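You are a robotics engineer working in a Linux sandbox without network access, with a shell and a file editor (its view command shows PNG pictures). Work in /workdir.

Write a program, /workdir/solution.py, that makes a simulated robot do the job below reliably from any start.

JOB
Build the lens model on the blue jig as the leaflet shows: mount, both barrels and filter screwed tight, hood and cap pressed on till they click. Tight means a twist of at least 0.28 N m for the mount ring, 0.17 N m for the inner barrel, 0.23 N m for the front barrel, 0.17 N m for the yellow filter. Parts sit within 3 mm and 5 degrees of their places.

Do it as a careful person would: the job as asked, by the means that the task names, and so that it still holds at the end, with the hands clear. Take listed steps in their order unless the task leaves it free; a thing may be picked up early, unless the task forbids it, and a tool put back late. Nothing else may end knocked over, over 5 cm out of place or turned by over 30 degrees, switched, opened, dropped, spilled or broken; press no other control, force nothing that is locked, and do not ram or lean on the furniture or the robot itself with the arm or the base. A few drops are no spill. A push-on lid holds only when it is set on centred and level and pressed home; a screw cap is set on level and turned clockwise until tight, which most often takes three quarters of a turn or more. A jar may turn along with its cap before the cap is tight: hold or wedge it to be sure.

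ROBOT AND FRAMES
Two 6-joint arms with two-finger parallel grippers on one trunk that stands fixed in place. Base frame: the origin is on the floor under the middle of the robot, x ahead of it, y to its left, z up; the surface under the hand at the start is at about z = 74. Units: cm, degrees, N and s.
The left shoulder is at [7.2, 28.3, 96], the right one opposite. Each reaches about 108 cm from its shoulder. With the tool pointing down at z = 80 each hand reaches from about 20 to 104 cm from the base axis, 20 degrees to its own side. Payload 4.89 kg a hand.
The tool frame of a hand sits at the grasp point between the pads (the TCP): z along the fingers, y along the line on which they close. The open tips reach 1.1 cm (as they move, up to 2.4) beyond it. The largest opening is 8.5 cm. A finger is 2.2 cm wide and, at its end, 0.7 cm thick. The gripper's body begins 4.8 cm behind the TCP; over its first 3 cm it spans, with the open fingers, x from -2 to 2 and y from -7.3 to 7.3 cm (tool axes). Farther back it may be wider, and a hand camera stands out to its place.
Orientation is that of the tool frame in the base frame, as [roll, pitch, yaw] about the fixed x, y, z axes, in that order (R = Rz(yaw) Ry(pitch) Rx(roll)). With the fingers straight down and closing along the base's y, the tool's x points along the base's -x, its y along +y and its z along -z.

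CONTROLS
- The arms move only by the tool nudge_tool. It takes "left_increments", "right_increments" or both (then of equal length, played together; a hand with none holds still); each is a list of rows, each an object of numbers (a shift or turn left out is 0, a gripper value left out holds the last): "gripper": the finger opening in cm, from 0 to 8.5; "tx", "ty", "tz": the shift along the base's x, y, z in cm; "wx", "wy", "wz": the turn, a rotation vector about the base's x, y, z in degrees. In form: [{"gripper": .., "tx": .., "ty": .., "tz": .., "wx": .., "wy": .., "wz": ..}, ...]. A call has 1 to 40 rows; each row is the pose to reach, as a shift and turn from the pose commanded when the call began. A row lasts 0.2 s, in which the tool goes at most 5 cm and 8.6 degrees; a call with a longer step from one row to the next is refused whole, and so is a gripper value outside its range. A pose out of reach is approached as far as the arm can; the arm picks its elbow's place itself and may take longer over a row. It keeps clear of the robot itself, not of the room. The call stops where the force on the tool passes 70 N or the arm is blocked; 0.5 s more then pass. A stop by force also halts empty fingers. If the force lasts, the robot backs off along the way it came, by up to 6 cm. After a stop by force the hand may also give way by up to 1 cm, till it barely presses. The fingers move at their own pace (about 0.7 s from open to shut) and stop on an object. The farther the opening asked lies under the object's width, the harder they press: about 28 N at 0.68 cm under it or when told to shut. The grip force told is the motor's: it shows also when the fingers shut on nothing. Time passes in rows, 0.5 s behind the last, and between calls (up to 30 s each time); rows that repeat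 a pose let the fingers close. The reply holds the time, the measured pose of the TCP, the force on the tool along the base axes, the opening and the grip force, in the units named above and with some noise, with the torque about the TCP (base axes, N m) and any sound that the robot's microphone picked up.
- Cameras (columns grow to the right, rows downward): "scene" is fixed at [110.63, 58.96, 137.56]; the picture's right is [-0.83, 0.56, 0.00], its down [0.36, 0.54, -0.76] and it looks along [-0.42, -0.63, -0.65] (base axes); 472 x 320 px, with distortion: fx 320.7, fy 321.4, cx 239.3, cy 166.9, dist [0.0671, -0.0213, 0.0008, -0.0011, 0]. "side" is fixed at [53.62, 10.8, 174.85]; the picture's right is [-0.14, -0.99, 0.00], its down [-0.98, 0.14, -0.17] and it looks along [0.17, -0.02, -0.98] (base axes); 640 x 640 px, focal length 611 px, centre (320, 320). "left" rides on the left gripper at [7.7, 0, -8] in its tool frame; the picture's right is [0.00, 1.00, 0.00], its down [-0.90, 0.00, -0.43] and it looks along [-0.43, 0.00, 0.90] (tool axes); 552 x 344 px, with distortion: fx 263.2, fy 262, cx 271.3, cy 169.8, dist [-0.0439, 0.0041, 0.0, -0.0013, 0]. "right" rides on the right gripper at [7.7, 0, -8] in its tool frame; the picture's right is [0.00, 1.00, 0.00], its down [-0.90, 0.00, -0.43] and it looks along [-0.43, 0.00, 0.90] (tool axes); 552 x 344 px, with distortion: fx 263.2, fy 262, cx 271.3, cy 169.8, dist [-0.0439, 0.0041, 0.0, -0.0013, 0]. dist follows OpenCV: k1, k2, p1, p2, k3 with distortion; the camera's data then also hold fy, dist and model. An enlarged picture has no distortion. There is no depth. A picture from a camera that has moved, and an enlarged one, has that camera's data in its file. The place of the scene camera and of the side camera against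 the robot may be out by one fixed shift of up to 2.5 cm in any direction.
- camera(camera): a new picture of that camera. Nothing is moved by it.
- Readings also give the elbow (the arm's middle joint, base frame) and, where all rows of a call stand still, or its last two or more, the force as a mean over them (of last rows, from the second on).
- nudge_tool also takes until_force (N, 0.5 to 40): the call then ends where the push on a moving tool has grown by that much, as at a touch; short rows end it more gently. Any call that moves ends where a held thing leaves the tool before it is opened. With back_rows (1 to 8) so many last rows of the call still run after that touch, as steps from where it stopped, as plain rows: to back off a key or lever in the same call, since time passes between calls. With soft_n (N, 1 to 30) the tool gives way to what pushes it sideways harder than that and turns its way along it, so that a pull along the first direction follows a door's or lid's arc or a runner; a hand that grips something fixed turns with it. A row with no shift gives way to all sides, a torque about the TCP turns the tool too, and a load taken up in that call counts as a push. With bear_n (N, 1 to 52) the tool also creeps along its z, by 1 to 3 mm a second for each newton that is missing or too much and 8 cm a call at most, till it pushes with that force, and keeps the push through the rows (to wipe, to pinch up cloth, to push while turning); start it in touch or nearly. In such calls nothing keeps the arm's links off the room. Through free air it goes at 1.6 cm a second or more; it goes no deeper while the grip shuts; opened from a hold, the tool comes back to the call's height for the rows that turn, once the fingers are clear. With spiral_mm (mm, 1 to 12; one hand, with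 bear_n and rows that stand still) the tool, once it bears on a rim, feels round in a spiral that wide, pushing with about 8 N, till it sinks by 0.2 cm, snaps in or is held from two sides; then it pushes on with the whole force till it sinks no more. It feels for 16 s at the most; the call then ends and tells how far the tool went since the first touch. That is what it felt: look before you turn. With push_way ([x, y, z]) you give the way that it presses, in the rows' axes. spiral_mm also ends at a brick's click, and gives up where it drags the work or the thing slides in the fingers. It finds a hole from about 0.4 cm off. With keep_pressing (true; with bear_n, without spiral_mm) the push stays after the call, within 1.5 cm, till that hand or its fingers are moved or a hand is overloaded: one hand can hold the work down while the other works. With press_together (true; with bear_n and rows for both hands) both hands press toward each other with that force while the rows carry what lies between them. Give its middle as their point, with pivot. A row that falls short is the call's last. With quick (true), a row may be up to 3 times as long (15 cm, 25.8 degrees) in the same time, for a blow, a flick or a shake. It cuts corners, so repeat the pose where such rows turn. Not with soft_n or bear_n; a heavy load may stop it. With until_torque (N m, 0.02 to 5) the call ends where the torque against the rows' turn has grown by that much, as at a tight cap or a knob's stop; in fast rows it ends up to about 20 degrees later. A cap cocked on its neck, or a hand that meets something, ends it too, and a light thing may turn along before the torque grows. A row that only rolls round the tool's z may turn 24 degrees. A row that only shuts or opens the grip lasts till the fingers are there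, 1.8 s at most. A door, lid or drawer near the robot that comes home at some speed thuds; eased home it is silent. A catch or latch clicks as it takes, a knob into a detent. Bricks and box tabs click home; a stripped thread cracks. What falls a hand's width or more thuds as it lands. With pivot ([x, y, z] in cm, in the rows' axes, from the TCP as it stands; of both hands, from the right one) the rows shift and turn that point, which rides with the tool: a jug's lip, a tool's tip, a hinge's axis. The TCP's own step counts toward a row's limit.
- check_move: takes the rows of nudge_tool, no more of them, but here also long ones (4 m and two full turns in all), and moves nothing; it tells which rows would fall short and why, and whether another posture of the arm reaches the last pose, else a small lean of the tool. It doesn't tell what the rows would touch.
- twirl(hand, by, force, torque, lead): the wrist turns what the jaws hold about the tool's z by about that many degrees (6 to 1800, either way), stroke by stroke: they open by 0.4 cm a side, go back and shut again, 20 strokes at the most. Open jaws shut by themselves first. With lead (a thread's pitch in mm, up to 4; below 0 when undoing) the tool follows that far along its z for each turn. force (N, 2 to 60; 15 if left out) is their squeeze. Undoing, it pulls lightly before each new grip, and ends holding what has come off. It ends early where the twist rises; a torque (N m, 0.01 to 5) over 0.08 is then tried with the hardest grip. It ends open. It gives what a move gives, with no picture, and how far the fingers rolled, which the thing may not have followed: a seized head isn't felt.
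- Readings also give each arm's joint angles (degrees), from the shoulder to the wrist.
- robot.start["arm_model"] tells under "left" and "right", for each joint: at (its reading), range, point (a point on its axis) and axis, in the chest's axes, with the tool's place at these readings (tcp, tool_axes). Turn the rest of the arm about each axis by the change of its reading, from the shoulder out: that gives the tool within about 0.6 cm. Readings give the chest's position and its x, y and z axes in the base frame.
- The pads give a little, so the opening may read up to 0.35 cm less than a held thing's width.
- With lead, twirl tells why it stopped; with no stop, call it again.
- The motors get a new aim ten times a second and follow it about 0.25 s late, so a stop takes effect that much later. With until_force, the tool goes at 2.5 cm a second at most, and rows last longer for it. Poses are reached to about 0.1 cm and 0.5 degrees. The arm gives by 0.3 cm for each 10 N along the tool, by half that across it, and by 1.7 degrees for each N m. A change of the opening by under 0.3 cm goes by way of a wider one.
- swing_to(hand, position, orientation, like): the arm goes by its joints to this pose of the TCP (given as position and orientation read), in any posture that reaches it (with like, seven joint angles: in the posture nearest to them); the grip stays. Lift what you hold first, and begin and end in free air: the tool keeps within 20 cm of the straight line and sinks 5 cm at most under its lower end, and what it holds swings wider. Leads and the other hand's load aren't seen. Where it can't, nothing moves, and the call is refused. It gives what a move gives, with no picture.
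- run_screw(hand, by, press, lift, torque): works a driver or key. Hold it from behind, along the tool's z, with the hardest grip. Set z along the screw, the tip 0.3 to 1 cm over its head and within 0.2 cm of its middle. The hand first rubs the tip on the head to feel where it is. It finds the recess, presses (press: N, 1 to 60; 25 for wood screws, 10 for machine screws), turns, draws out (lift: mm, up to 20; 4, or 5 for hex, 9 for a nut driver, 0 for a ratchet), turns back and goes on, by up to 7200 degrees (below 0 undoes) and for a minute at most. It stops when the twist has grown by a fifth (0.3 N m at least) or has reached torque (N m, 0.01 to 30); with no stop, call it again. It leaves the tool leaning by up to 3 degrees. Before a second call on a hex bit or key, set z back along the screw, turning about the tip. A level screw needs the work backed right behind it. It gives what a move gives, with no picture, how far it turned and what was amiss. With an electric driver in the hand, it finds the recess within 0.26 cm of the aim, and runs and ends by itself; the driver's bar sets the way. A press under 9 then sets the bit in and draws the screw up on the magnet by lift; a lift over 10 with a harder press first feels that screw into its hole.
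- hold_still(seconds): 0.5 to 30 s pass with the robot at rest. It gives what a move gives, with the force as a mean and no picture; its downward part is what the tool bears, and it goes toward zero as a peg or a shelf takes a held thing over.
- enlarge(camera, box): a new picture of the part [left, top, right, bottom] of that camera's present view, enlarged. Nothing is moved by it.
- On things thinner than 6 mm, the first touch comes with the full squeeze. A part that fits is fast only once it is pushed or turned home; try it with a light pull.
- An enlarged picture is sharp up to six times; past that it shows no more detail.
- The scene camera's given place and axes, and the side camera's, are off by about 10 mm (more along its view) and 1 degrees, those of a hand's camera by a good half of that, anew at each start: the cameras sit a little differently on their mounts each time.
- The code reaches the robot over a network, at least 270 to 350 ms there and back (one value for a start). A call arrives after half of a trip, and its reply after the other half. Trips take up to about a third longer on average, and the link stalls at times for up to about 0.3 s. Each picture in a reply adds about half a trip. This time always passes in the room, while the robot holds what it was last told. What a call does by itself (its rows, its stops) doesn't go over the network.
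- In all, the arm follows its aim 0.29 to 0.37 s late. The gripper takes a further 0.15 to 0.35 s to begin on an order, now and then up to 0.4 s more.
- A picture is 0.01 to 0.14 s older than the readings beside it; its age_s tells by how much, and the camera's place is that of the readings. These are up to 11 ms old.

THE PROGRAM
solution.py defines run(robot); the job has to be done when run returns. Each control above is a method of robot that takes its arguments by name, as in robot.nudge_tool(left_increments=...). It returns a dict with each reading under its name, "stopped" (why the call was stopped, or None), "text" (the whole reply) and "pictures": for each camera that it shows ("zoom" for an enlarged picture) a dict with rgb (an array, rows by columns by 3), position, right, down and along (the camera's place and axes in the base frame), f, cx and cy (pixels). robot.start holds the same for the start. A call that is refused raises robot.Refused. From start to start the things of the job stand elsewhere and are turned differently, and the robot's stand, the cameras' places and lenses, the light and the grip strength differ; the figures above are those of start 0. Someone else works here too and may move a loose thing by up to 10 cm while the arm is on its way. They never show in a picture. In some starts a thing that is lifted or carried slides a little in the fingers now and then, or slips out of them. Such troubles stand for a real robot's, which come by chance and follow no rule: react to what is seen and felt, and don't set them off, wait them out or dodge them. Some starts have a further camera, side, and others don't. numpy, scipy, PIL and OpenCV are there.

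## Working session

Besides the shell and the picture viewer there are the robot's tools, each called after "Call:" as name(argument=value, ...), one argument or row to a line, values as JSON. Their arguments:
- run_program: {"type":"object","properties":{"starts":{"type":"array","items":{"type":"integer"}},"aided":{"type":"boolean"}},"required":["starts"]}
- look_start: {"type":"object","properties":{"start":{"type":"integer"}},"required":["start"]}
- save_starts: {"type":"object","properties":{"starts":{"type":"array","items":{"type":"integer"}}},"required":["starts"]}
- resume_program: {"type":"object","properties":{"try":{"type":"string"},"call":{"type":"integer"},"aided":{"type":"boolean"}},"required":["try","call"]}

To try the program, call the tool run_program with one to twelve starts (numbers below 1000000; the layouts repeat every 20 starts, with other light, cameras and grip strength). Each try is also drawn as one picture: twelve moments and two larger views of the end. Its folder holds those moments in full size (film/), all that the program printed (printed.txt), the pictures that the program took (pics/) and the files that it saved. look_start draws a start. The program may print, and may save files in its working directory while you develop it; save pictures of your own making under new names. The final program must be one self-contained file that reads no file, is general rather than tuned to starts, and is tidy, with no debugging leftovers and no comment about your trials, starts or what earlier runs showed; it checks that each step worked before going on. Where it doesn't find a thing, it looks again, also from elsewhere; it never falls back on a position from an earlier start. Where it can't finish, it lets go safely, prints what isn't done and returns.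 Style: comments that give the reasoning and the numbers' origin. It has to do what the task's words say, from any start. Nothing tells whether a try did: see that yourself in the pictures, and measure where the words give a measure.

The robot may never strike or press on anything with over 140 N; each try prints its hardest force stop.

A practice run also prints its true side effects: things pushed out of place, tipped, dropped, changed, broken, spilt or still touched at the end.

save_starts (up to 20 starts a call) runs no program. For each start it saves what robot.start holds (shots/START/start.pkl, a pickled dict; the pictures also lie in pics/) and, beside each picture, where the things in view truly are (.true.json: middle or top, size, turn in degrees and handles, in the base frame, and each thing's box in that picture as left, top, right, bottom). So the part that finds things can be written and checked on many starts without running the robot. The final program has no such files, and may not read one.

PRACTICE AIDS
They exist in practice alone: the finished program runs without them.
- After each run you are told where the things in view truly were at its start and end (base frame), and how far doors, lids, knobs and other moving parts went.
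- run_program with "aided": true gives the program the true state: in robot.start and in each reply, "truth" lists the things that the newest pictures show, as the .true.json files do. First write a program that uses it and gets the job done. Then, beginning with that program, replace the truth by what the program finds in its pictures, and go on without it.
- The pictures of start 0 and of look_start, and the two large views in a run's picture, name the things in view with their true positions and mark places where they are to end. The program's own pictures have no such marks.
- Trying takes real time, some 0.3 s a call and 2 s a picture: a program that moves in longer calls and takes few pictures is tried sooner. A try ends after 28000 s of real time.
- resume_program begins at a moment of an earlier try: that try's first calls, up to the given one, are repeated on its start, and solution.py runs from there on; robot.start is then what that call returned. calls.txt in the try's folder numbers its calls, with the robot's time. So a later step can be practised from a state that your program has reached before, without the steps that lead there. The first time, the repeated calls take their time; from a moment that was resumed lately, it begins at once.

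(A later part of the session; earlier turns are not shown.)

```bash
cd /workdir && ls && cat build.sh && wc -l src/*.py && cat src/a_head.py && cat src/c_hand.py
```

```text
__pycache__
build.sh
pics
runs
shots
solution.py
src
start0
work
#!/bin/bash
cd /workdir
cat src/a_head.py src/b_vision.py src/c_hand.py src/d_bench.py src/e_job.py > work/core.py
if [ "$1" = final ]; then cp work/core.py solution.py; else cat work/core.py src/z_dev.py > solution.py; fi
python3 -m py_compile solution.py
  185 src/a_head.py
  338 src/b_vision.py
  144 src/c_hand.py
  111 src/d_bench.py
  559 src/e_job.py
   94 src/z_dev.py
 1431 total
"""Builds the lens model on the blue jig. Units are cm, degrees and N, places are in the base frame.

The hand cameras find the jig, the leaflet and the parts, and are calibrated on the jig's ring, since the fits
allow less error than their mounts do. Then, in the leaflet's order, each part is measured from close above,
taken, lowered onto its seat by feel, checked in a picture, and screwed to a torque or pressed till it clicks.
A part that has slipped or been moved is sought again and, if need be, set upright.
"""
from contextlib import suppress
from dataclasses import dataclass
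from itertools import product

import cv2
import numpy as np
from scipy.ndimage import gaussian_filter1d, maximum_filter
from scipy.optimize import least_squares, linear_sum_assignment
from scipy.spatial.transform import Rotation

TABLE = 74.0  # as told; it is felt anew once the jig is found
UP = np.array([0.0, 0.0, 1.0])
DOWN = np.diag([-1.0, 1.0, -1.0])  # the tool's axes with the fingers straight down, closing along y
CAMERA = np.array([7.7, 0.0, -8.0])  # in the tool's frame, as told
AIR = 1.4  # the fingers open by this much more than a part's width
LEANS = (-60, 40)  # with the fingers at the table, the gripper's back and the camera clear it by 1 cm up to these leans

# Colours as (log green, log red/green, log blue/green) against the table's colour in the same camera,
# which takes out exposure and colour cast. The values are medians over the parts' top faces.
COLOURS = dict(table=(-0.1, 0, 0), black=(-1.25, -0.08, 0.2), silver=(-0.1, -0.1, 0.2), white=(0.35, -0.1, 0.19),
               red=(-0.9, 0.8, 0.1), orange=(-0.38, 0.54, -0.55), yellow=(-0.05, 0.1, -1.15),
               green=(-0.35, -0.48, -0.05), brass=(-0.35, 0.12, -0.45), glass=(-1.25, -0.36, 0.3),
               blue=(-0.4, -0.6, 0.65))


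class Setback(Exception):
    """A step did not work out; it may be tried again."""


class GiveUp(Exception):
    """The job cannot be finished."""


@dataclass(eq=False)
class Part:
    name: str
    radius: float
    height: float
    rims: tuple          # (radius, height) of the circular edges that show from above, the outer one first
    under: tuple         # the same for those that show from below
    faces: tuple         # (colour, inner radius, outer radius) of the top
    tips: float = 0.0    # height of the fingertips above its foot while it is held
    seat: float = 0.0    # height of its foot above the top of the jig's ring in the finished model
    travel: float = 0.0  # how far it sinks from being set on to being tight or clicked
    twist: float = 0.0   # N m that the job asks for, if it is screwed,
    angle: float = 0.0   # and the turn that it takes: its travel over the lead, or a quarter for the mount's bayonet
    clicks: bool = False
    label: tuple = ()    # the print on a ring's side: text, type size, height, and 1 for light ink or -1 for dark

    def rest_height(self, axis):
        """How high its middle lies over what it rests on, when its axis points thus."""
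        return self.height / 2 * abs(axis[..., 2]) + self.radius * np.hypot(axis[..., 0], axis[..., 1])


LEAFLET_WIDTH, LEAFLET_DEPTH, LEAFLET_HEIGHT = 42.0, 19.3, 26.5
LEAFLET_SLOPE = 0.58  # it leans back by 30 degrees
LEAD = 0.75  # mm a turn: the barrels sink by 2.3 mm in three turns
JIG = Part('jig', 5.0, 1.9, ((2.59, 1.9), (2.03, 1.9)), (), (('blue', 3.0, 4.4), ('white', 2.1, 2.5)))
# The kit in the leaflet's order, with the parts' own dimensions. Each seat follows from the shoulder that the part
# rests on, and tips keeps the fingers on its widest section and above whatever surrounds it in the model.
PARTS = (
    Part('mount ring', 2.7, 1.9, ((2.68, 1.4), (1.43, 1.9), (1.07, 1.35)), ((2.69, 0.5), (1.9, 0), (1.11, 0)),
         (('silver', 1.7, 2.6),), tips=0.6, seat=-0.5, twist=0.28, angle=90),
    Part('small lens cell', 1.6, 2.1, ((1.58, 2.1), (1.27, 2.1)), ((1.59, 0.75), (1.4, 0.05), (1.14, 0.03)),
         (('glass', 0, 1.2), ('brass', 1.3, 1.55)), tips=1.15, seat=0.6),
    Part('inner barrel', 2.0, 4.4, ((1.98, 4.4), (1.47, 4.4)), ((1.98, 0), (1.72, 0)),
         (('black', 1.0, 1.95),), tips=2.6, seat=1.0, travel=0.25, twist=0.17, angle=1070),
    Part('scale ring', 2.6, 1.0, ((2.59, 1.0), (2.03, 1.0)), ((2.59, 0), (2.03, 0)),
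         (('white', 2.1, 2.55), ('table', 0, 1.4)), tips=0.2, seat=1.0,
         label=('16  11  8  4  |  4  8  11  16', 0.373, 0.5, -1)),
    Part('focus ring', 2.75, 1.8, ((2.77, 1.8), (2.06, 1.8)), ((2.77, 0), (2.06, 0)),
         (('black', 2.1, 2.7),), tips=0.4, seat=2.0, label=('1   1.5   2   3   5   10 m', 0.493, 0.3, 1)),
    Part('aperture ring', 2.65, 1.0, ((2.63, 1.0), (2.03, 1.0)), ((2.63, 0), (2.03, 0)),
         (('red', 2.1, 2.6),), tips=0.2, seat=3.8, label=('2.8   4   5.6   8   11   16', 0.49, 0.5, 1)),
    Part('iris unit', 1.7, 1.6, ((1.7, 1.6), (1.17, 1.6)), ((1.7, 0.6), (1.42, 0)),
         (('green', 1.2, 1.65),), tips=0.75, seat=4.8),
    Part('large lens cell', 1.9, 1.6, ((1.88, 1.6), (1.6, 1.6)), ((1.88, 0.4), (1.19, 0.03), (0.95, 0)),
         (('glass', 0, 1.5), ('brass', 1.63, 1.85)), tips=0.65, seat=6.0),
    Part('front barrel', 2.5, 3.5, ((2.48, 3.5), (2.26, 3.5), (1.64, 3.1)), ((2.49, 0), (2.06, 0.05)),
         (('silver', 1.75, 2.45),), tips=1.8, seat=4.8, travel=0.25, twist=0.23, angle=1150),
    Part('yellow filter', 2.5, 1.2, ((2.49, 1.2), (1.91, 1.15)), ((2.49, 0.3), (2.0, 0), (1.91, 0.48)),
         (('yellow', 0, 1.8), ('black', 2.0, 2.45)), tips=0.5, seat=8.0, travel=0.2, twist=0.17, angle=700),
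    Part('lens hood', 2.85, 2.8, ((2.84, 2.8), (2.56, 2.8)), ((2.83, 0), (2.6, 0.05), (2.22, 0.5)),
         (('black', 2.55, 2.8),), tips=1.2, seat=8.7, travel=0.2, clicks=True),
    Part('hood cap', 2.85, 1.3, ((2.83, 1.3),), ((2.83, 0.4), (2.5, 0)),
         (('orange', 0, 2.7),), tips=0.6, seat=11.1, travel=0.15, clicks=True),
)
# A part's twist passes through every joint below it, so each is taken to 1.5 times the most that any of them needs.
TIGHT = 1.5 * max(part.twist for part in PARTS)


def turn(vector):
    return Rotation.from_rotvec(vector, degrees=True).as_matrix()


def turn_of(matrix):
    return Rotation.from_matrix(matrix).as_rotvec(degrees=True)


def heading(degrees):
    angle = np.radians(degrees)
    return np.stack([np.cos(angle), np.sin(angle), 0 * angle], -1)


def unit(vectors):
    return vectors / np.linalg.norm(vectors, axis=-1, keepdims=True)


def at(point, z):
    return np.array([point[0], point[1], z], float)


def apart(a, b):
    """The distance as seen from above."""
    return np.linalg.norm(a[..., :2] - b[..., :2], axis=-1)


def wrap(degrees):
    return (degrees + 180) % 360 - 180


def pose_at(position, yaw=0.0, lean=0.0, towards=0.0):
    """A pose is x, y, z, the tool's tilts about x and y, and its yaw, so that poses can be blended linearly."""
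    return np.r_[position, lean * heading(towards - 90)[:2], yaw]


def axes_of(pose):
    return turn(pose[..., 3:] * [1, 1, 0]) @ turn(pose[..., 3:] * UP) @ DOWN


def pose_of(position, axes):
    tilt = np.cross(axes[:, 2], UP)
    tilt = np.degrees(tilt) / np.sinc(np.arcsin(np.linalg.norm(tilt)) / np.pi)
    return np.r_[position, tilt[:2], turn_of(turn(-tilt) @ axes @ DOWN)[2]]


def axes_along(axis):
    """Axes with z along the given one and y level."""
    return turn(np.degrees(np.arctan2(axis[1], axis[0])) * UP) @ turn([0, np.degrees(np.arccos(axis[2])), 0])


def lean_for(direction):
    """The lean at which the hand has a direction that is given in its own frame pointing up."""
    return np.degrees(np.arctan2(-direction[0], -direction[2]))


def differ(a, b):
    return abs(a - b).max() > 0.01


def shifted(pose, shift):
    return pose + np.r_[shift, 0, 0, 0]


def with_z(pose, z):
    return shifted(pose, (z - pose[2]) * UP)


def leg(start, end, pace):
    """Poses from start to end, at most pace cm and 7 degrees apart, which stays under a row's 8.6 at any lean."""
    count = int(np.ceil(max(np.linalg.norm((end - start)[:3]) / pace, np.linalg.norm((end - start)[3:]) / 7, 0.1)))
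    return start + np.arange(1, count + 1)[:, None] / count * (end - start)


def tip_length(opening):
    """How far the fingertips stand beyond the TCP: they swing on 5.75 cm links, from 1.1 (open) to 2.4 (shut)."""
    return np.sqrt(5.75 ** 2 - (opening / 2 - 0.55) ** 2) - 3.33


def hand_shape(opening):
    """Balls (x, y, z, radius in the tool's frame) that cover the fingers, body, camera and wrist."""
    tip, side = tip_length(opening), opening / 2
    finger = [(-0.6, side + 0.35, tip - 0.6, 0.65), (0.6, side + 0.35, tip - 0.6, 0.65),
              (0, side + 0.4, tip - 1.9, 1.2), (0, side + 0.7, tip - 3.6, 1.7),
              (0, side / 2 + 3.0, -4.0, 2.2), (0, side / 4 + 4.0, -6.5, 2.3)]
    body = [(0, 0, -6.8, 2.6), (0, 0, -10, 4.2), (-4.5, 0, -10, 2.4), (8.3, 0, -9, 2.3),
            (0, 0, -15, 4.5), (0, 0, -23, 7.0)]
    return np.array(finger + [(x, -y, z, r) for x, y, z, r in finger] + body)


class Hand:
    """One arm with its gripper and camera."""

    def __init__(self, robot, name):
        self.robot, self.name = robot, name
        self.mount_error = np.zeros(6)  # shift (cm) and turn (degrees) of the camera, in its own axes
        self.doubt = 0.9                # how far off the camera may be, till it is calibrated
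        self.table_colour = None
        self.heard = ''
        model = robot.start['arm_model'][name]
        joints, axes = np.array(model['point']), np.array(model['axis'])
        self.base = joints[0] + robot.start['chest position']
        self.side = (joints[6] - joints[0]) @ axes[1]
        self.arm_length = sum(np.linalg.norm(np.cross(joints[b] - joints[a], axes[1])) for a, b in ((1, 3), (3, 4)))
        self.wrist_link = abs((joints[6] - joints[5]) @ axes[5])
        self.tool_length = abs((model['tcp'] - joints[5]) @ axes[6])
        self.read(robot.start)
        self.aim = self.pose
        self.first_view = View(robot.start['pictures'][name], self)
        self.first_position, self.first_axes = self.position, self.axes

    def read(self, reply):
        self.reply = reply
        self.heard += str(reply.get('heard', ''))
        self.opening = reply[self.name + '_grip_width']
        self.position = np.array(reply[self.name + '_position'])
        self.axes = Rotation.from_euler('xyz', reply[self.name + '_orientation'], degrees=True).as_matrix()
        self.pose = self.wind(pose_of(self.position, self.axes))

    def wind(self, pose):
        """Of the poses whose yaws are whole turns apart, the one that the wrist can really be wound to."""
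        yaw = self.bearing(pose) + self.posture(pose)[1]
        return np.r_[pose[:5], yaw + wrap(pose[5] - yaw)]

    def bearing(self, point):
        """The heading of the arm's plane when the wrist stands over a point."""
        offset = point[..., :2] - self.base[:2]
        aside = np.arcsin(np.clip(self.side / np.linalg.norm(offset, axis=-1), -1, 1))
        return np.degrees(np.arctan2(offset[..., 1], offset[..., 0]) - aside)

    def posture(self, pose):
        """How many cm farther the arm could stretch in this pose, its last joint's roll, and the forearm's end."""
        axes = axes_of(pose)
        wrist = pose[..., :3] - self.tool_length * axes[..., 2]
        link = np.cross(axes[..., 2], heading(self.bearing(wrist) + 90))
        link /= np.linalg.norm(link, axis=-1, keepdims=True)
        span = wrist - self.wrist_link * link - self.base
        roll = np.arctan2(-(axes[..., 1] * link).sum(-1), -(axes[..., 0] * link).sum(-1))
        return self.arm_length - np.sqrt((span ** 2).sum(-1) - self.side ** 2), np.degrees(roll), span + self.base

    def reaches(self, pose):
        """With the elbow still bent by 15 degrees, the roll inside its stops at 175, and the forearm over the parts."""
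        spare, roll, forearm = self.posture(pose)
        return ((spare > 0.7) & (abs(roll) < 170) & (abs(pose[..., 5] - self.bearing(pose) - roll) < 90)
                & (forearm[..., 2] > TABLE + 12))

    def play(self, poses, grip=None, **options):
        """Runs through the poses, one a row. Tells whether something stopped the hand."""
        while len(poses):
            # A call holds 40 rows, and its turns have to stay under half a turn to be unambiguous.
            steps = np.c_[poses[:, :3] - self.aim[:3], turn_of(axes_of(poses) @ axes_of(self.aim).T)]
            count = min(40, (np.maximum.accumulate(np.linalg.norm(steps[:, 3:], axis=1)) < 160).sum())
            rows = [dict(zip(('tx', 'ty', 'tz', 'wx', 'wy', 'wz'), step)) for step in steps[:count].tolist()]
            if grip is not None:
                rows = [dict(row, gripper=float(grip)) for row in rows]
            self.read(self.robot.nudge_tool(**{self.name + '_increments': rows}, **options))
            # Rows count from the last commanded pose, which isn't told. After a plain move it lies between
            # the pose asked for and the one read (which scatters by 0.6 mm); otherwise it is where the hand is.
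            goal, poses = poses[count - 1], poses[count:]
            arrived = np.linalg.norm((self.pose - goal)[:3]) < 0.6
            plain = arrived and not self.reply['stopped'] and 'bear_n' not in options
            self.aim = (self.pose + goal) / 2 if plain else self.pose
            if self.reply['stopped']:
                return True
        return False

    def move(self, *goals, pace=4.5, grip=None):
        """Goes through free air, slowing into each goal so that no corner is cut."""
        poses = [self.aim]
        for goal in goals:
            start = poses[-1]
            poses += list(leg(start, goal, pace))[:-1]
            rest = goal - poses[-1]
            poses += [goal - share * rest for share in ((0.4, 0.12, 0.03, 0) if np.linalg.norm(rest[:3]) > 1 else (0,))]
        if self.play(np.array(poses[1:]), grip) or np.linalg.norm((self.pose - goals[-1])[:3]) > 1.0:
            raise Setback(f'the {self.name} hand did not get through ({self.reply["stopped"] or "out of reach"})')

    def settle(self, goal, within):
        """Corrects the pose till the readings agree with it to within that many cm and 0.4 degrees of tilt."""
        for _ in range(5):
            if np.linalg.norm((self.pose - goal)[:3]) < within and np.linalg.norm((self.pose - goal)[3:5]) < 0.4:
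                break
            self.move(goal, pace=0.8)

    def feel(self, goal, pace=0.2, force=4.0, **options):
        """Goes on till it touches. A stop acts 0.3 s late: at 0.2 cm a row that is 0.3 cm or 10 N more."""
        return self.play(leg(self.aim, goal, pace), until_force=force, **options)

    def bear(self, force, rows=5, **options):
        self.play(np.tile(self.aim, (rows, 1)), bear_n=force, **options)

    def grip(self, opening):
        self.play(np.tile(self.aim, (2, 1)), opening)

    def twirl(self, degrees, torque=0.08):
        """Runs what stands between the fingers along its thread. Gives how far they rolled and if the twist rose.

        Up to 0.08 N m the robot keeps to a light squeeze, which slips before a back stroke can loosen a joint below.
        """
        lead = LEAD if degrees > 0 else -LEAD
        self.read(self.robot.twirl(hand=self.name, by=degrees, force=12, torque=torque, lead=lead))
        self.aim = self.pose
        return abs(float(str(self.reply.get('fingers rolled', 0)).split()[0])), bool(self.reply['stopped'])

    def tighten(self, torque):
        """With the full grip, turns clockwise by up to half a turn. Tells whether the twist rose to the torque.

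        At half a degree a row, drag adds nothing to the twist, and a stop that acts 0.3 s late adds 0.4 N m at most.
        """
        self.grip(0)
        for _ in range(9):
            lacking = max(torque - self.reply[self.name + '_torque'][2], 0.05)
            if self.play(self.aim - np.arange(1, 41)[:, None] * [0, 0, 0, 0, 0, 0.5], until_torque=lacking):
                return 'torque' in self.reply['stopped']
        return False

    def overview(self):
        view = View(self.robot.camera(camera=self.name)['pictures'][self.name], self)
        for *centre, radius in hand_shape(self.opening)[:12]:
            view.hide_ball(self.position + self.axes @ centre, radius + self.doubt)
        return view

    def look(self, point, radius):
        """An enlarged picture of what lies within radius of a point."""
        # The camera rides on the hand, so the point shows where it would have in the first picture.
        view = self.first_view
        point = self.first_position + self.first_axes @ self.axes.T @ (point - self.position)
        half = view.focal[0] * radius / ((point - view.origin) @ view.axes[:, 2]) * view.size / view.size[1]
        half = np.minimum(half, view.size / 2)
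        middle = np.clip(view.project(point), half, view.size - half)
        box = np.r_[middle - half, middle + half].round().astype(int).tolist()
        return View(self.robot.enlarge(camera=self.name, box=box)['pictures']['zoom'], self)
```

```bash
cd /workdir && cat src/e_job.py
```

```text
def pad_pose(pose, width, floor):
    """The pose that grips a width at the given pose's point, or higher, to keep the fingers over the level floor."""
    axes = axes_of(pose)
    # That point lies 0.8 cm up the pads, which are 2.2 cm wide and 0.7 cm thick.
    drop = abs(axes[2]) @ [1.1, (width + AIR) / 2 + 0.7, 0.8]
    return shifted(with_z(pose, max(pose[2], floor + drop)), (0.8 - tip_length(width)) * axes[:, 2])


def grasp_pose(part, foot, yaw, lean=0.0):
    """The pose that holds a part standing at foot."""
    return pad_pose(pose_at(foot, yaw, lean, yaw), 2 * part.radius, foot[2] + part.tips)


def opening_for(part):
    return 2 * part.radius + AIR


@dataclass
class Hold:
    """A part in a hand."""
    hand: Hand
    part: Part
    width: float
    foot: np.ndarray    # its foot and its axes in the tool's frame
    axes: np.ndarray
    source: np.ndarray  # where it stood
    first_seen: np.ndarray = None  # what a look at it gave before it was lifted
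    first_support: float = 0.0

    def place(self):
        return self.hand.position + self.hand.axes @ self.foot, self.hand.axes @ self.axes


class Job:
    def __init__(self, robot):
        self.robot = robot
        self.hands = [Hand(robot, 'left'), Hand(robot, 'right')]
        self.bench = Bench()
        self.hold = None
        self.rolled = 0.0  # how far the part in work has been screwed
        self.done = []

    # Moving about

    def travel(self, hand, goal, grip=None):
        """Takes a hand to a pose in free air, after the other has made way."""
        for other in self.hands:
            if other is not hand:
                self.park(other)
        self.go(hand, goal, grip)

    def go(self, hand, goal, grip=None):
        load = self.hold if self.hold and self.hold.hand is hand else None
        way = [goal] if self.bench.jig is None else self.bench.route(hand, goal, max(hand.opening, grip or 0), load)
        hand.move(*way, pace=3.0 if load else 4.5, grip=grip)

    def park(self, hand):
        """In front of its own shoulder, above the leaflet's top, the hand is out of everything's way."""
        home = pose_at([50, hand.base[1], self.bench.table + 30])
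        if apart(hand.pose, home) > 3:
            self.go(hand, home, 8.5)

    def nearest_hand(self, point):
        return min(self.hands, key=lambda hand: apart(hand.base, point))

    def hover_z(self):
        """At this height the fingertips pass 1.5 cm over the tallest loose part."""
        return self.bench.table + 8.0

    # Finding things

    def survey(self, round_number=0):
        """Pictures of the whole table from 30 cm up, which clears the leaflet. Each round looks from other places."""
        views = []
        spread = (0, 8, -8, 15)[round_number % 4]
        for hand, y in zip(self.hands, (24 + spread, -12 - spread)):
            for x, lean in ((46, 0), (64, 0), (82, 12)):
                self.travel(hand, pose_at([x - abs(spread) / 2, y, self.bench.table + 30], 0, lean), 8.5)
                views.append(hand.overview())
            # The fingers take up a picture's lowest third. The rest is mostly table in at least two of the three.
            colours = [np.median(view.picture['rgb'][:view.size[1] * 3 // 5], axis=(0, 1)) for view in views[-3:]]
            hand.table_colour = np.median(colours, axis=0).astype(np.float32)
        return views

    def look_round(self, hand, point, radius, stations):
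        """Enlarged pictures of a point. A station is the wrist's roll and the point's place in the tool's frame.

        The hand leans, or backs off along the camera's sight, as far as the arm's reach and the things about demand.
        """
        bearing, views = hand.bearing(point), []
        shifts = sorted(product(range(0, 50, 5), (0, 3, 6, 10)), key=lambda shift: shift[0] + 5 * shift[1])
        for roll, place in stations:
            for lean, back in shifts:
                pose = pose_at(point, bearing + roll, lean, bearing)
                pose[:3] -= axes_of(pose) @ (place + back * unit(place - CAMERA))
                if hand.reaches(pose) and self.bench.hand_room(pose[None], 8.5)[0] > 1.5:
                    with suppress(Setback):
                        self.travel(hand, pose, 8.5)
                        views.append(hand.look(point, radius))
                    break
        return views

    def calibrate(self, hand):
        """Views the jig's ring from all round and from several heights."""
        stations = ((0, (0, 0, 7)), (-65, (1, 4, 17)), (-130, (0, 0, 7)),
                    (-20, (0, -5, 19)), (65, (0, -3, 11)), (130, (0, 2, 8)))
        views = self.look_round(hand, self.bench.jig + JIG.height * UP, 5.0, stations)
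        jig, support = fit_camera(hand, views, self.bench.jig) if len(views) > 3 else (None, 0)
        if support < 0.5:
            raise Setback(f'the {hand.name} camera does not make out the ring of the jig')
        hand.doubt = 0.15
        return jig, views

    def feel_height(self, hand):
        """Touches the jig's ring with both fingertips, which gives the table's height in the arm's own terms."""
        opening = 4.0
        pose = pose_at(self.bench.jig + (JIG.height + tip_length(opening)) * UP, hand.aim[5])
        self.travel(hand, shifted(pose, 3 * UP), opening)
        if not hand.feel(shifted(pose, -3 * UP), 0.15, 3.0):
            raise Setback('the jig is not felt where it was seen')
        hand.bear(4, 3)
        self.bench.table = self.bench.jig[2] = hand.position[2] - tip_length(hand.opening) - JIG.height
        hand.move(with_z(hand.aim, self.hover_z()))

    def prepare(self, round_number):
        bench = self.bench
        views = self.survey(round_number)
        jig, blue = find_jig(views, bench.area(0.3))
        *leaflet, paper = find_leaflet(views, bench.area(0.3))
        if blue < 0.2 or paper < 0.25:
            raise Setback('the jig or the leaflet is not found')
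        bench.jig, bench.leaflet = jig, leaflet
        near, far = sorted(self.hands, key=lambda hand: apart(hand.base, jig))
        bench.jig, near_views = self.calibrate(near)
        self.feel_height(near)
        bench.jig = fit_camera(near, near_views, bench.jig)[0]
        if apart(self.calibrate(far)[0], bench.jig) > 0.25:
            raise Setback('the two cameras disagree on the place of the jig')
        bench.leaflet = find_leaflet(views, bench.area(0.3))[:2]
        bench.place_parts([bench.mask(view) for view in views], PARTS)

    def examine(self, part, spot, on_model):
        """The score, middle and axis of the part if it lies at the spot, from slanting views all round."""
        bench, hand = self.bench, self.nearest_hand(spot)
        rise = bench.top() - spot[2] + part.radius / 2 if on_model else 2.0
        stations = [(roll, (-4, 0, 9)) for roll in (-135, -45, 45, 135)]
        views = self.look_round(hand, spot + (rise + part.height) / 2 * UP, part.radius + 3.5, stations)
        if len(views) < 3:
            return 0.0, None, None
        if not on_model:
            views = [bench.mask(view, bench.feet) for view in views]
        return find_pose(views, part, spot, rise, on_model)

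    def locate(self, part):
        """Looks over the table again for all that is loose, then closely at each place where this part may be."""
        bench = self.bench
        for round_number in range(4):
            views = [bench.mask(view) for view in self.survey(round_number)]
            bench.place_parts(views, [loose for loose in PARTS if loose not in bench.built])
            spots = [bench.feet.pop(part)] if part in bench.feet else []
            strays = find_strays([bench.mask(view, bench.feet) for view in views], part, bench.area(0.3))
            spots += [stray for stray in strays if all(apart(stray, spot) > 2 for spot in spots)]
            # Faint edges leave a true outline a third to a half of the full score; chance edges give up to a quarter.
            best = (0.27, None, None)
            for spot, on_model in [(spot, False) for spot in spots] + [(bench.seat(part), True)]:
                if best[0] < 0.3:
                    best = max(best, self.examine(part, spot, on_model), key=lambda found: found[0])
            if best[1] is not None:
                return best[1:]
        raise GiveUp(f'the {part.name} is nowhere to be seen')

    def read_label(self, part, middle, axis):
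        """A ring's axis, turned round if its print is the other way up, which only close, flat views can tell."""
        stations = [(roll, (-7, 0, 5)) for roll in range(-150, 151, 75)]
        views = self.look_round(self.nearest_hand(middle), middle, part.radius + 0.6, stations)
        upright, reverse = (label_score(views, part, middle, way) for way in (axis, -axis)) if views else (0, 0)
        # Figures look much alike upside down, so the two ways are compared; under 0.3 there is only grain to be seen.
        return -axis if reverse > max(upright + 0.01, 0.3) else axis

    def search(self, part):
        """Finds a part that has fallen or gone, and sees to it that it stands upright, on the table or on its seat."""
        for _ in range(5):
            middle, axis = self.locate(part)
            if part.label:
                axis = self.read_label(part, middle, axis)
            foot = middle - part.height / 2 * axis
            if axis[2] > np.cos(np.radians(6)):
                if abs(foot[2] - self.bench.table) < 0.35:
                    self.bench.feet[part] = at(foot, self.bench.table)
                    return
                if np.linalg.norm(foot - self.bench.seat(part) - part.travel / 2 * UP) < 0.2 + part.travel / 2:
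                    self.bench.built.append(part)
                    return
            print(f'the {part.name} does not stand as it should; setting it upright')
            self.turn_up(part, middle, axis)
        raise Setback(f'the {part.name} does not stay upright')

    def sight(self, hand, part):
        """Measures a part from close above, and makes sure that it is that part and stands upright."""
        foot = self.bench.feet.pop(part)
        view = hand.look(foot + part.height * UP, part.radius + 2)
        score, foot = best_match(view, part, foot, 1.8)
        if score < 0.5:
            # It may have been moved; the whole picture takes in about 10 cm round the hand.
            score, foot = best_match(self.bench.mask(hand.overview()), part, foot, 11)
            if score < 0.5:
                raise Setback(f'the {part.name} is not where it was')
            self.bench.feet[part] = foot
            return False
        self.bench.feet[part] = fit_rims(view, part, foot)[0]
        return True

    # Picking up and putting down

    def reaches_model(self, hand, part):
        pose = grasp_pose(part, at(self.bench.jig, self.bench.top() + 3), hand.bearing(self.bench.jig))
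        return hand.reaches(pose)

    def grasps(self, hand, part, foot, lean):
        """The grasps of a part at this lean that the hand reaches, from above too, and the room that each leaves."""
        poses = np.array([grasp_pose(part, foot, hand.bearing(foot) + roll, sign * lean)
                          for sign in ((1, -1) if lean else (1,)) for roll in range(-165, 166, 11)])
        above = np.array([with_z(pose, max(pose[2] + 4.5, self.hover_z())) for pose in poses])
        poses = poses[hand.reaches(poses) & hand.reaches(above)]
        return poses, self.bench.hand_room(poses, opening_for(part), skip=part) if len(poses) else np.zeros(0)

    def detour(self, hand, pose):
        """A small cost for way and turn, and a large one for reaching over 15 cm into the other arm's half."""
        across = -np.sign(hand.base[1]) * pose[1]
        return apart(pose, hand.aim) / 100 + abs(pose[5] - hand.aim[5]) / 400 + max(0, across - 15)

    def choose_grasp(self, part):
        """The hand and pose to take a part with, and whether it can go straight onto the model from there.

        For that the fingers must point straight down. A part that no hand can take so is first brought nearer.
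        """
        options = []
        for hand in self.hands:
            for lean in range(0, 41, 5):
                direct = lean == 0 and self.reaches_model(hand, part)
                for pose, room in zip(*self.grasps(hand, part, self.bench.feet[part], lean)):
                    # Room beyond 1.2 cm gains nothing. A leaning hand sees best with its camera on the upper side.
                    camera_low = axes_of(pose)[2, 0] < -0.05
                    cost = (6 * max(0, 1.2 - room) ** 2 + (0 if direct else 2) + lean / 10 + camera_low * lean / 20
                            + self.detour(hand, pose))
                    options.append((cost, hand, pose, direct))
        if not options:
            raise Setback(f'the {part.name} is out of reach')
        return min(options, key=lambda option: option[0])[1:]

    def pick(self, part):
        """Takes a part off the table. Tells whether the hand can set it on the model as it holds it."""
        for _ in range(4):
            hand, pose, direct = self.choose_grasp(part)
            before = self.bench.feet[part]
            self.travel(hand, with_z(pose, max(pose[2] + 3, self.hover_z())), opening_for(part))
            if self.sight(hand, part) and apart(self.bench.feet[part], before) < 0.8:
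                break
        else:
            del self.bench.feet[part]
            raise Setback(f'the {part.name} is not seen clearly')
        foot = self.bench.feet.pop(part)
        self.take(hand, shifted(pose, foot - before), 2 * part.radius, part, foot, np.eye(3))
        # The pads give unevenly, which leaves the part up to 1 mm off their middle.
        self.hold.first_seen, self.hold.first_support = self.look_at_hold()
        self.hold.foot[1] = np.clip(self.hold.first_seen[1], -0.12, 0.12)
        hand.move(with_z(hand.aim, max(hand.aim[2] + 5.5, self.hover_z())), pace=1.5)
        return direct

    def take(self, hand, pose, width, part, foot, axes):
        """From above the pose, feels down round the part and shuts the fingers on it."""
        above = with_z(pose, hand.aim[2])
        hand.move(with_z(pose, min(above[2], pose[2] + part.height + 1.0)), pace=1.5)
        if hand.feel(pose, 0.4, 6.0):
            # The thinnest parts stand 0.7 cm above the fingertips, so a stop much higher is on a part, not beside one.
            if hand.position[2] > pose[2] + 0.55:
                hand.move(above)
                raise Setback(f'something is under the fingers at the {part.name}')
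            pose = with_z(pose, max(pose[2], hand.position[2] + 0.1))
        hand.settle(pose, 0.13)
        hand.grip(0)
        # The fingers centre the part between them; along x it stays where it was.
        middle = (foot + part.height / 2 * axes[:, 2] - hand.position) @ hand.axes * [1, 0, 1]
        axes = hand.axes.T @ axes
        self.hold = Hold(hand, part, width, middle - part.height / 2 * axes[:, 2], axes, foot)
        if abs(hand.opening - width) > 0.3:
            self.let_go()
            raise Setback(f'the fingers missed the {part.name}')

    def choose_rescue(self, part, middle, axis):
        """The hand, pose and width to take a fallen part with, so that it can be set down as nearly upright as may be.

        A grip across it does best with the hand leaning toward its top. One on its ends only gets it out of a corner.
        """
        bench, options = self.bench, []
        floor = middle[2] - part.rest_height(axis) + (part.tips if axis[2] > 0.7 else 0.25)
        if apart(middle, bench.jig) < 3:
            # The fingers stay over all of the model that they could catch along with the part.
            floor = max(floor, bench.top(part.radius - 0.4) + 0.15)
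        grips = [(turn([0, lean, 0]), 2 * part.radius, 0.0) for lean in range(-180, 180, 10)]
        grips += [(turn([side, 0, 0]), part.height, part.radius - 1.2) for side in (-90, 90)]
        for spin, (grip, width, back) in product(range(0, 360, 10), grips):
            axes = axes_along(axis) @ turn(spin * UP) @ grip @ DOWN
            # One finger may be lower than the other by up to 25 degrees, which gains reach.
            if abs(axes[2, 1]) > 0.43 or not LEANS[0] - 1 < lean_for(axes[2]) < LEANS[1] + 1:
                continue
            wanted = lean_for(axis @ axes)
            tilt_left = 100 if back else abs(wanted - np.clip(wanted, *LEANS))
            point = middle - back * axes[:, 2]
            for hand in self.hands:
                pose = hand.wind(pad_pose(pose_of(point, axes), width, floor))
                if hand.reaches(pose) and hand.reaches(shifted(pose, 7 * UP)):
                    room = bench.hand_room(pose[None], width + AIR)[0]
                    raised = (pose[:3] + (tip_length(width) - 0.8) * axes[:, 2] - point)[2]
                    cost = 6 * max(0, 1.2 - room) ** 2 + tilt_left / 10 + 3 * raised + 6 * abs(axes[2, 1]) + axes[2, 2]
                    options.append((cost + self.detour(hand, pose), hand, pose, width))
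        if not options:
            raise Setback(f'the {part.name} has fallen out of reach')
        return min(options, key=lambda option: option[0])[1:]

    def turn_up(self, part, middle, axis):
        """Takes up a fallen part and sets it down turned by up to 100 degrees; an inverted one takes two goes."""
        hand, pose, width = self.choose_rescue(part, middle, axis)
        self.travel(hand, shifted(pose, 7 * UP), width + AIR)
        self.take(hand, pose, width, part, middle - part.height / 2 * axis, axes_along(axis))
        if hand.feel(shifted(pose, 7 * UP), 0.5, 12.0):
            raise Setback(f'the {part.name} does not come along')
        self.set_down()

    def let_go(self):
        """Opens the fingers and rises till their tips are over the part, and over the model if they are at it."""
        hand, part, foot = self.hold.hand, self.hold.part, self.hold.place()[0]
        top = max(foot[2] + part.height, self.bench.top() if apart(foot, self.bench.jig) < 3 else 0)
        hand.grip(self.hold.width + AIR)
        self.hold = None
        hand.move(with_z(hand.aim, max(top + 3.5, self.hover_z())), pace=2.0)

    def look_at_hold(self):
        """Where the picture shows the held part's foot, in the tool's frame, and how much of its rims fits."""
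        hold, (foot, axes) = self.hold, self.hold.place()
        view = hold.hand.look(foot + hold.part.height * UP, hold.part.radius + 1.2)
        seen, _, support = fit_rims(view, hold.part, foot, axes)
        return (seen - hold.hand.position) @ hold.hand.axes, support

    def check_hold(self):
        """Compares the part in the fingers with how it looked there before it was lifted.

        The fit repeats to within 1 mm, and a tilt of 10 degrees halves the length of rim that fits.
        """
        seen, support = self.look_at_hold()
        if support < 0.6 * self.hold.first_support or np.linalg.norm(seen - self.hold.first_seen) > 0.17:
            raise Setback(f'the {self.hold.part.name} has shifted in the fingers')

    def set_down(self):
        """Stands the held part on the nearest free spot from which a hand can take it straight onto the model."""
        hand, part, axis, bench = self.hold.hand, self.hold.part, self.hold.axes[:, 2], self.bench
        middle = self.hold.foot + part.height / 2 * axis
        lean = np.clip(lean_for(axis), *LEANS) if abs(axis[1]) < 0.5 else 0
        # The table is convex, so what lies between the things on it is table too.
        known = [*(bench.jig + 14 * heading(np.arange(0, 360, 45))), self.hold.source, *bench.feet.values()]
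        outline = cv2.convexHull(np.float32([point[:2] for point in known]))
        spots = bench.area(1.5).reshape(-1, 3)
        # A part let go on a slant tumbles by about its own width, so room is worth a longer way.
        # Its old place does not count as free: it may have covered another part there.
        from_source = apart(spots, self.hold.source) - 2 * part.radius
        free = np.minimum(bench.room(spots, part.radius), from_source).clip(max=5.5)
        order = np.argsort(apart(spots, hand.position) + 0.3 * apart(spots, bench.jig) - 4 * free)
        for spot in spots[order[free[order] > 3.0]]:
            if cv2.pointPolygonTest(outline, spot[:2].tolist(), False) < 0:
                continue
            takers = [self.grasps(taker, part, spot + heading(taker.bearing(spot)), 0)[1] for taker in self.hands
                      if self.reaches_model(taker, part) and spot[1] * np.sign(taker.base[1]) > -15]
            if not any((room > 1.2).any() for room in takers):
                continue
            for swing in (0, 20, -20, 45, -45, 90, -90, 135, -135):
                pose = pose_at(spot, hand.aim[5] + swing, lean, hand.aim[5] + swing)
                pose[:3] += part.rest_height(axes_of(pose) @ axis) * UP - axes_of(pose) @ middle
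                above = shifted(pose, 5.5 * UP)
                if (hand.reaches(pose) and hand.reaches(above)
                        and bench.hand_room(pose[None], self.hold.width + AIR)[0] > 1.2):
                    self.travel(hand, above)
                    hand.feel(shifted(pose, 1.5 * UP), 0.5)
                    hand.feel(shifted(pose, -0.8 * UP), 0.15, 3.0)
                    bench.feet[part] = at(hand.position + hand.axes @ middle, bench.table)
                    self.let_go()
                    return
        raise Setback(f'there is no free spot for the {part.name}')

    # Building

    def over_seat(self, z):
        """The pose that holds the part's foot on the model's axis at height z."""
        pose = pose_at(at(self.bench.jig, z), self.yaw_at_model(self.hold.hand))
        return shifted(pose, -axes_of(pose) @ self.hold.foot)

    def yaw_at_model(self, hand):
        bearing = hand.bearing(self.bench.jig)
        return bearing + np.clip(hand.aim[5] - bearing, -150, 150)

    def set_on(self):
        """Lowers the held part onto its seat, lets go of it and looks whether it stands there."""
        hand, part, bench = self.hold.hand, self.hold.part, self.bench
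        self.travel(hand, self.over_seat(bench.top() + 1.6))
        for second_try in (False, True):
            self.check_hold()
            hand.move(self.over_seat(bench.top() + 0.5), pace=0.6)
            hand.settle(self.over_seat(bench.top() + 0.5), 0.1)
            seated = self.over_seat(bench.seat(part)[2] + part.travel)
            # The fits leave about 0.5 mm of play, as much as the arm scatters, so the hand yields sideways.
            hand.feel(shifted(seated, -0.35 * UP), 0.2, 8.0, soft_n=1)
            if second_try and hand.position[2] > seated[2] + 0.2:
                hand.bear(8, spiral_mm=4)
            if hand.position[2] < seated[2] + 0.2:
                break
            hand.move(self.over_seat(bench.top() + 1.6), pace=0.5)
        else:
            raise Setback(f'the {part.name} does not go down onto its seat')
        if part.clicks:
            hand.bear(15)
        self.let_go()
        # The camera looks on at a slant, so a part that sits too high shows as far off to the side.
        foot = bench.seat(part) + (part.travel if part.twist else 0) * UP
        seen, _, support = fit_rims(hand.look(foot + part.height * UP, part.radius + 1.5), part, foot)
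        if support < 0.28 or apart(seen, foot) > 0.22:
            raise Setback(f'the {part.name} is not seen on its seat')
        bench.built.append(part)

    def hand_at_model(self):
        """The hand that is over the model; if none is, the nearer one is brought there."""
        hand = min(self.hands, key=lambda hand: apart(hand.pose, self.bench.jig))
        if apart(hand.pose, self.bench.jig) > 0.5 or np.linalg.norm(hand.pose[3:5]) > 3:
            hand = self.nearest_hand(self.bench.jig)
            self.travel(hand, pose_at(at(self.bench.jig, self.bench.top() + 3.5), self.yaw_at_model(hand)))
        return hand

    def screw(self, part):
        """Runs the part down its thread and tightens it."""
        hand, tight = self.hand_at_model(), False

        def stand_by(yaw):
            pose = grasp_pose(part, self.bench.seat(part) + 0.1 * UP, yaw)
            hand.grip(opening_for(part))
            hand.move(pose, pace=1.5)
            hand.settle(pose, 0.08)

        for _ in range(5):
            stand_by(self.yaw_at_model(hand))
            rolled, rose = hand.twirl(1440)
            self.rolled += rolled
            if rose and self.rolled > part.angle / 2:
                # From this roll, the wrist has half a turn to go clockwise.
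                stand_by(max(self.yaw_at_model(hand), hand.bearing(self.bench.jig) + 20))
                tight = hand.tighten(TIGHT)
                if tight:
                    break
        if self.rolled < part.angle / 2:
            # It binds early, so it sits askew on its thread and has to come off again.
            hand.twirl(-self.rolled - 90)
            self.rolled = 0.0
        hand.grip(opening_for(part))
        hand.move(with_z(hand.aim, self.bench.top() + 3.5), pace=2.0)
        if not tight:
            self.bench.built.remove(part)
            raise Setback(f'the {part.name} does not screw home')

    def clicked(self):
        return any('snap' in hand.heard for hand in self.hands)

    def press(self, part):
        """Unless the part has clicked already, pushes on its rim with both fingertips, harder each time."""
        for force in (22, 35):
            if self.clicked():
                return
            hand, opening = self.hand_at_model(), 2 * part.radius - 1.0
            pose = pose_at(self.bench.seat(part) + (part.height + tip_length(opening)) * UP, self.yaw_at_model(hand))
            hand.move(shifted(pose, 1.5 * UP), pace=1.0, grip=opening)
            hand.feel(pose)
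            hand.bear(force, 8)
            # The robot takes tips that leave a rim for a lost hold and stops there, so the rise comes in two calls.
            hand.play(shifted(pose, 0.7 * UP)[None])
            hand.move(shifted(pose, 1.5 * UP), pace=1.0)
        if not self.clicked():
            self.bench.built.remove(part)
            raise Setback(f'the {part.name} does not click')

    def add(self, part):
        """One step of the leaflet, from wherever an earlier go at it ended."""
        bench = self.bench
        if part not in bench.feet and part not in bench.built:
            self.search(part)
        if part not in bench.built:
            if not self.pick(part):
                self.set_down()
                if not self.pick(part):
                    raise Setback(f'the {part.name} cannot be taken straight from above')
            self.set_on()
        if part.twist:
            self.screw(part)
        if part.clicks:
            self.press(part)

    # Setbacks

    def empty_hand(self):
        """Sets down a part that is still held after a setback. How it then stands has to be seen anew."""
        if self.hold is None:
            return
        hand, part = self.hold.hand, self.hold.part
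        if abs(hand.opening - self.hold.width) > 0.5:
            self.hold = None
            return
        if apart(hand.pose, self.bench.jig) < 3:
            clear = hand.aim[2] + max(0, self.bench.top() + 1.6 - self.hold.place()[0][2])
            if hand.feel(with_z(hand.aim, clear), 0.5, 12.0):
                self.let_go()  # it is stuck on the model, and is not torn off
                return
        self.set_down()
        del self.bench.feet[part]

    def insist(self, step, tries):
        for number in range(tries):
            try:
                self.empty_hand()
                return step(number)
            except (Setback, self.robot.Refused) as setback:
                print(setback)
        raise GiveUp(f'no success in {tries} goes')

    def build(self):
        self.insist(self.prepare, 4)
        for part in PARTS:
            self.rolled = 0.0
            for hand in self.hands:
                hand.heard = ''
            self.insist(lambda _: self.add(part), 12)
            self.done.append(part)

    def withdraw(self):
        """Leaves nothing in the fingers, if need be by lowering it where it is, and takes both hands clear."""
        with suppress(GiveUp):
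            self.insist(lambda _: None, 2)
        with suppress(Setback, self.robot.Refused):
            if self.hold:
                self.hold.hand.feel(with_z(self.hold.hand.aim, self.bench.table), 0.3)
                self.let_go()
        for hand in self.hands:
            with suppress(Setback, self.robot.Refused):
                self.park(hand)


def run(robot):
    job = Job(robot)
    try:
        job.build()
    except GiveUp as reason:
        print(f'Giving up: {reason}. Not done:', ', '.join(part.name for part in PARTS if part not in job.done))
    job.withdraw()
```

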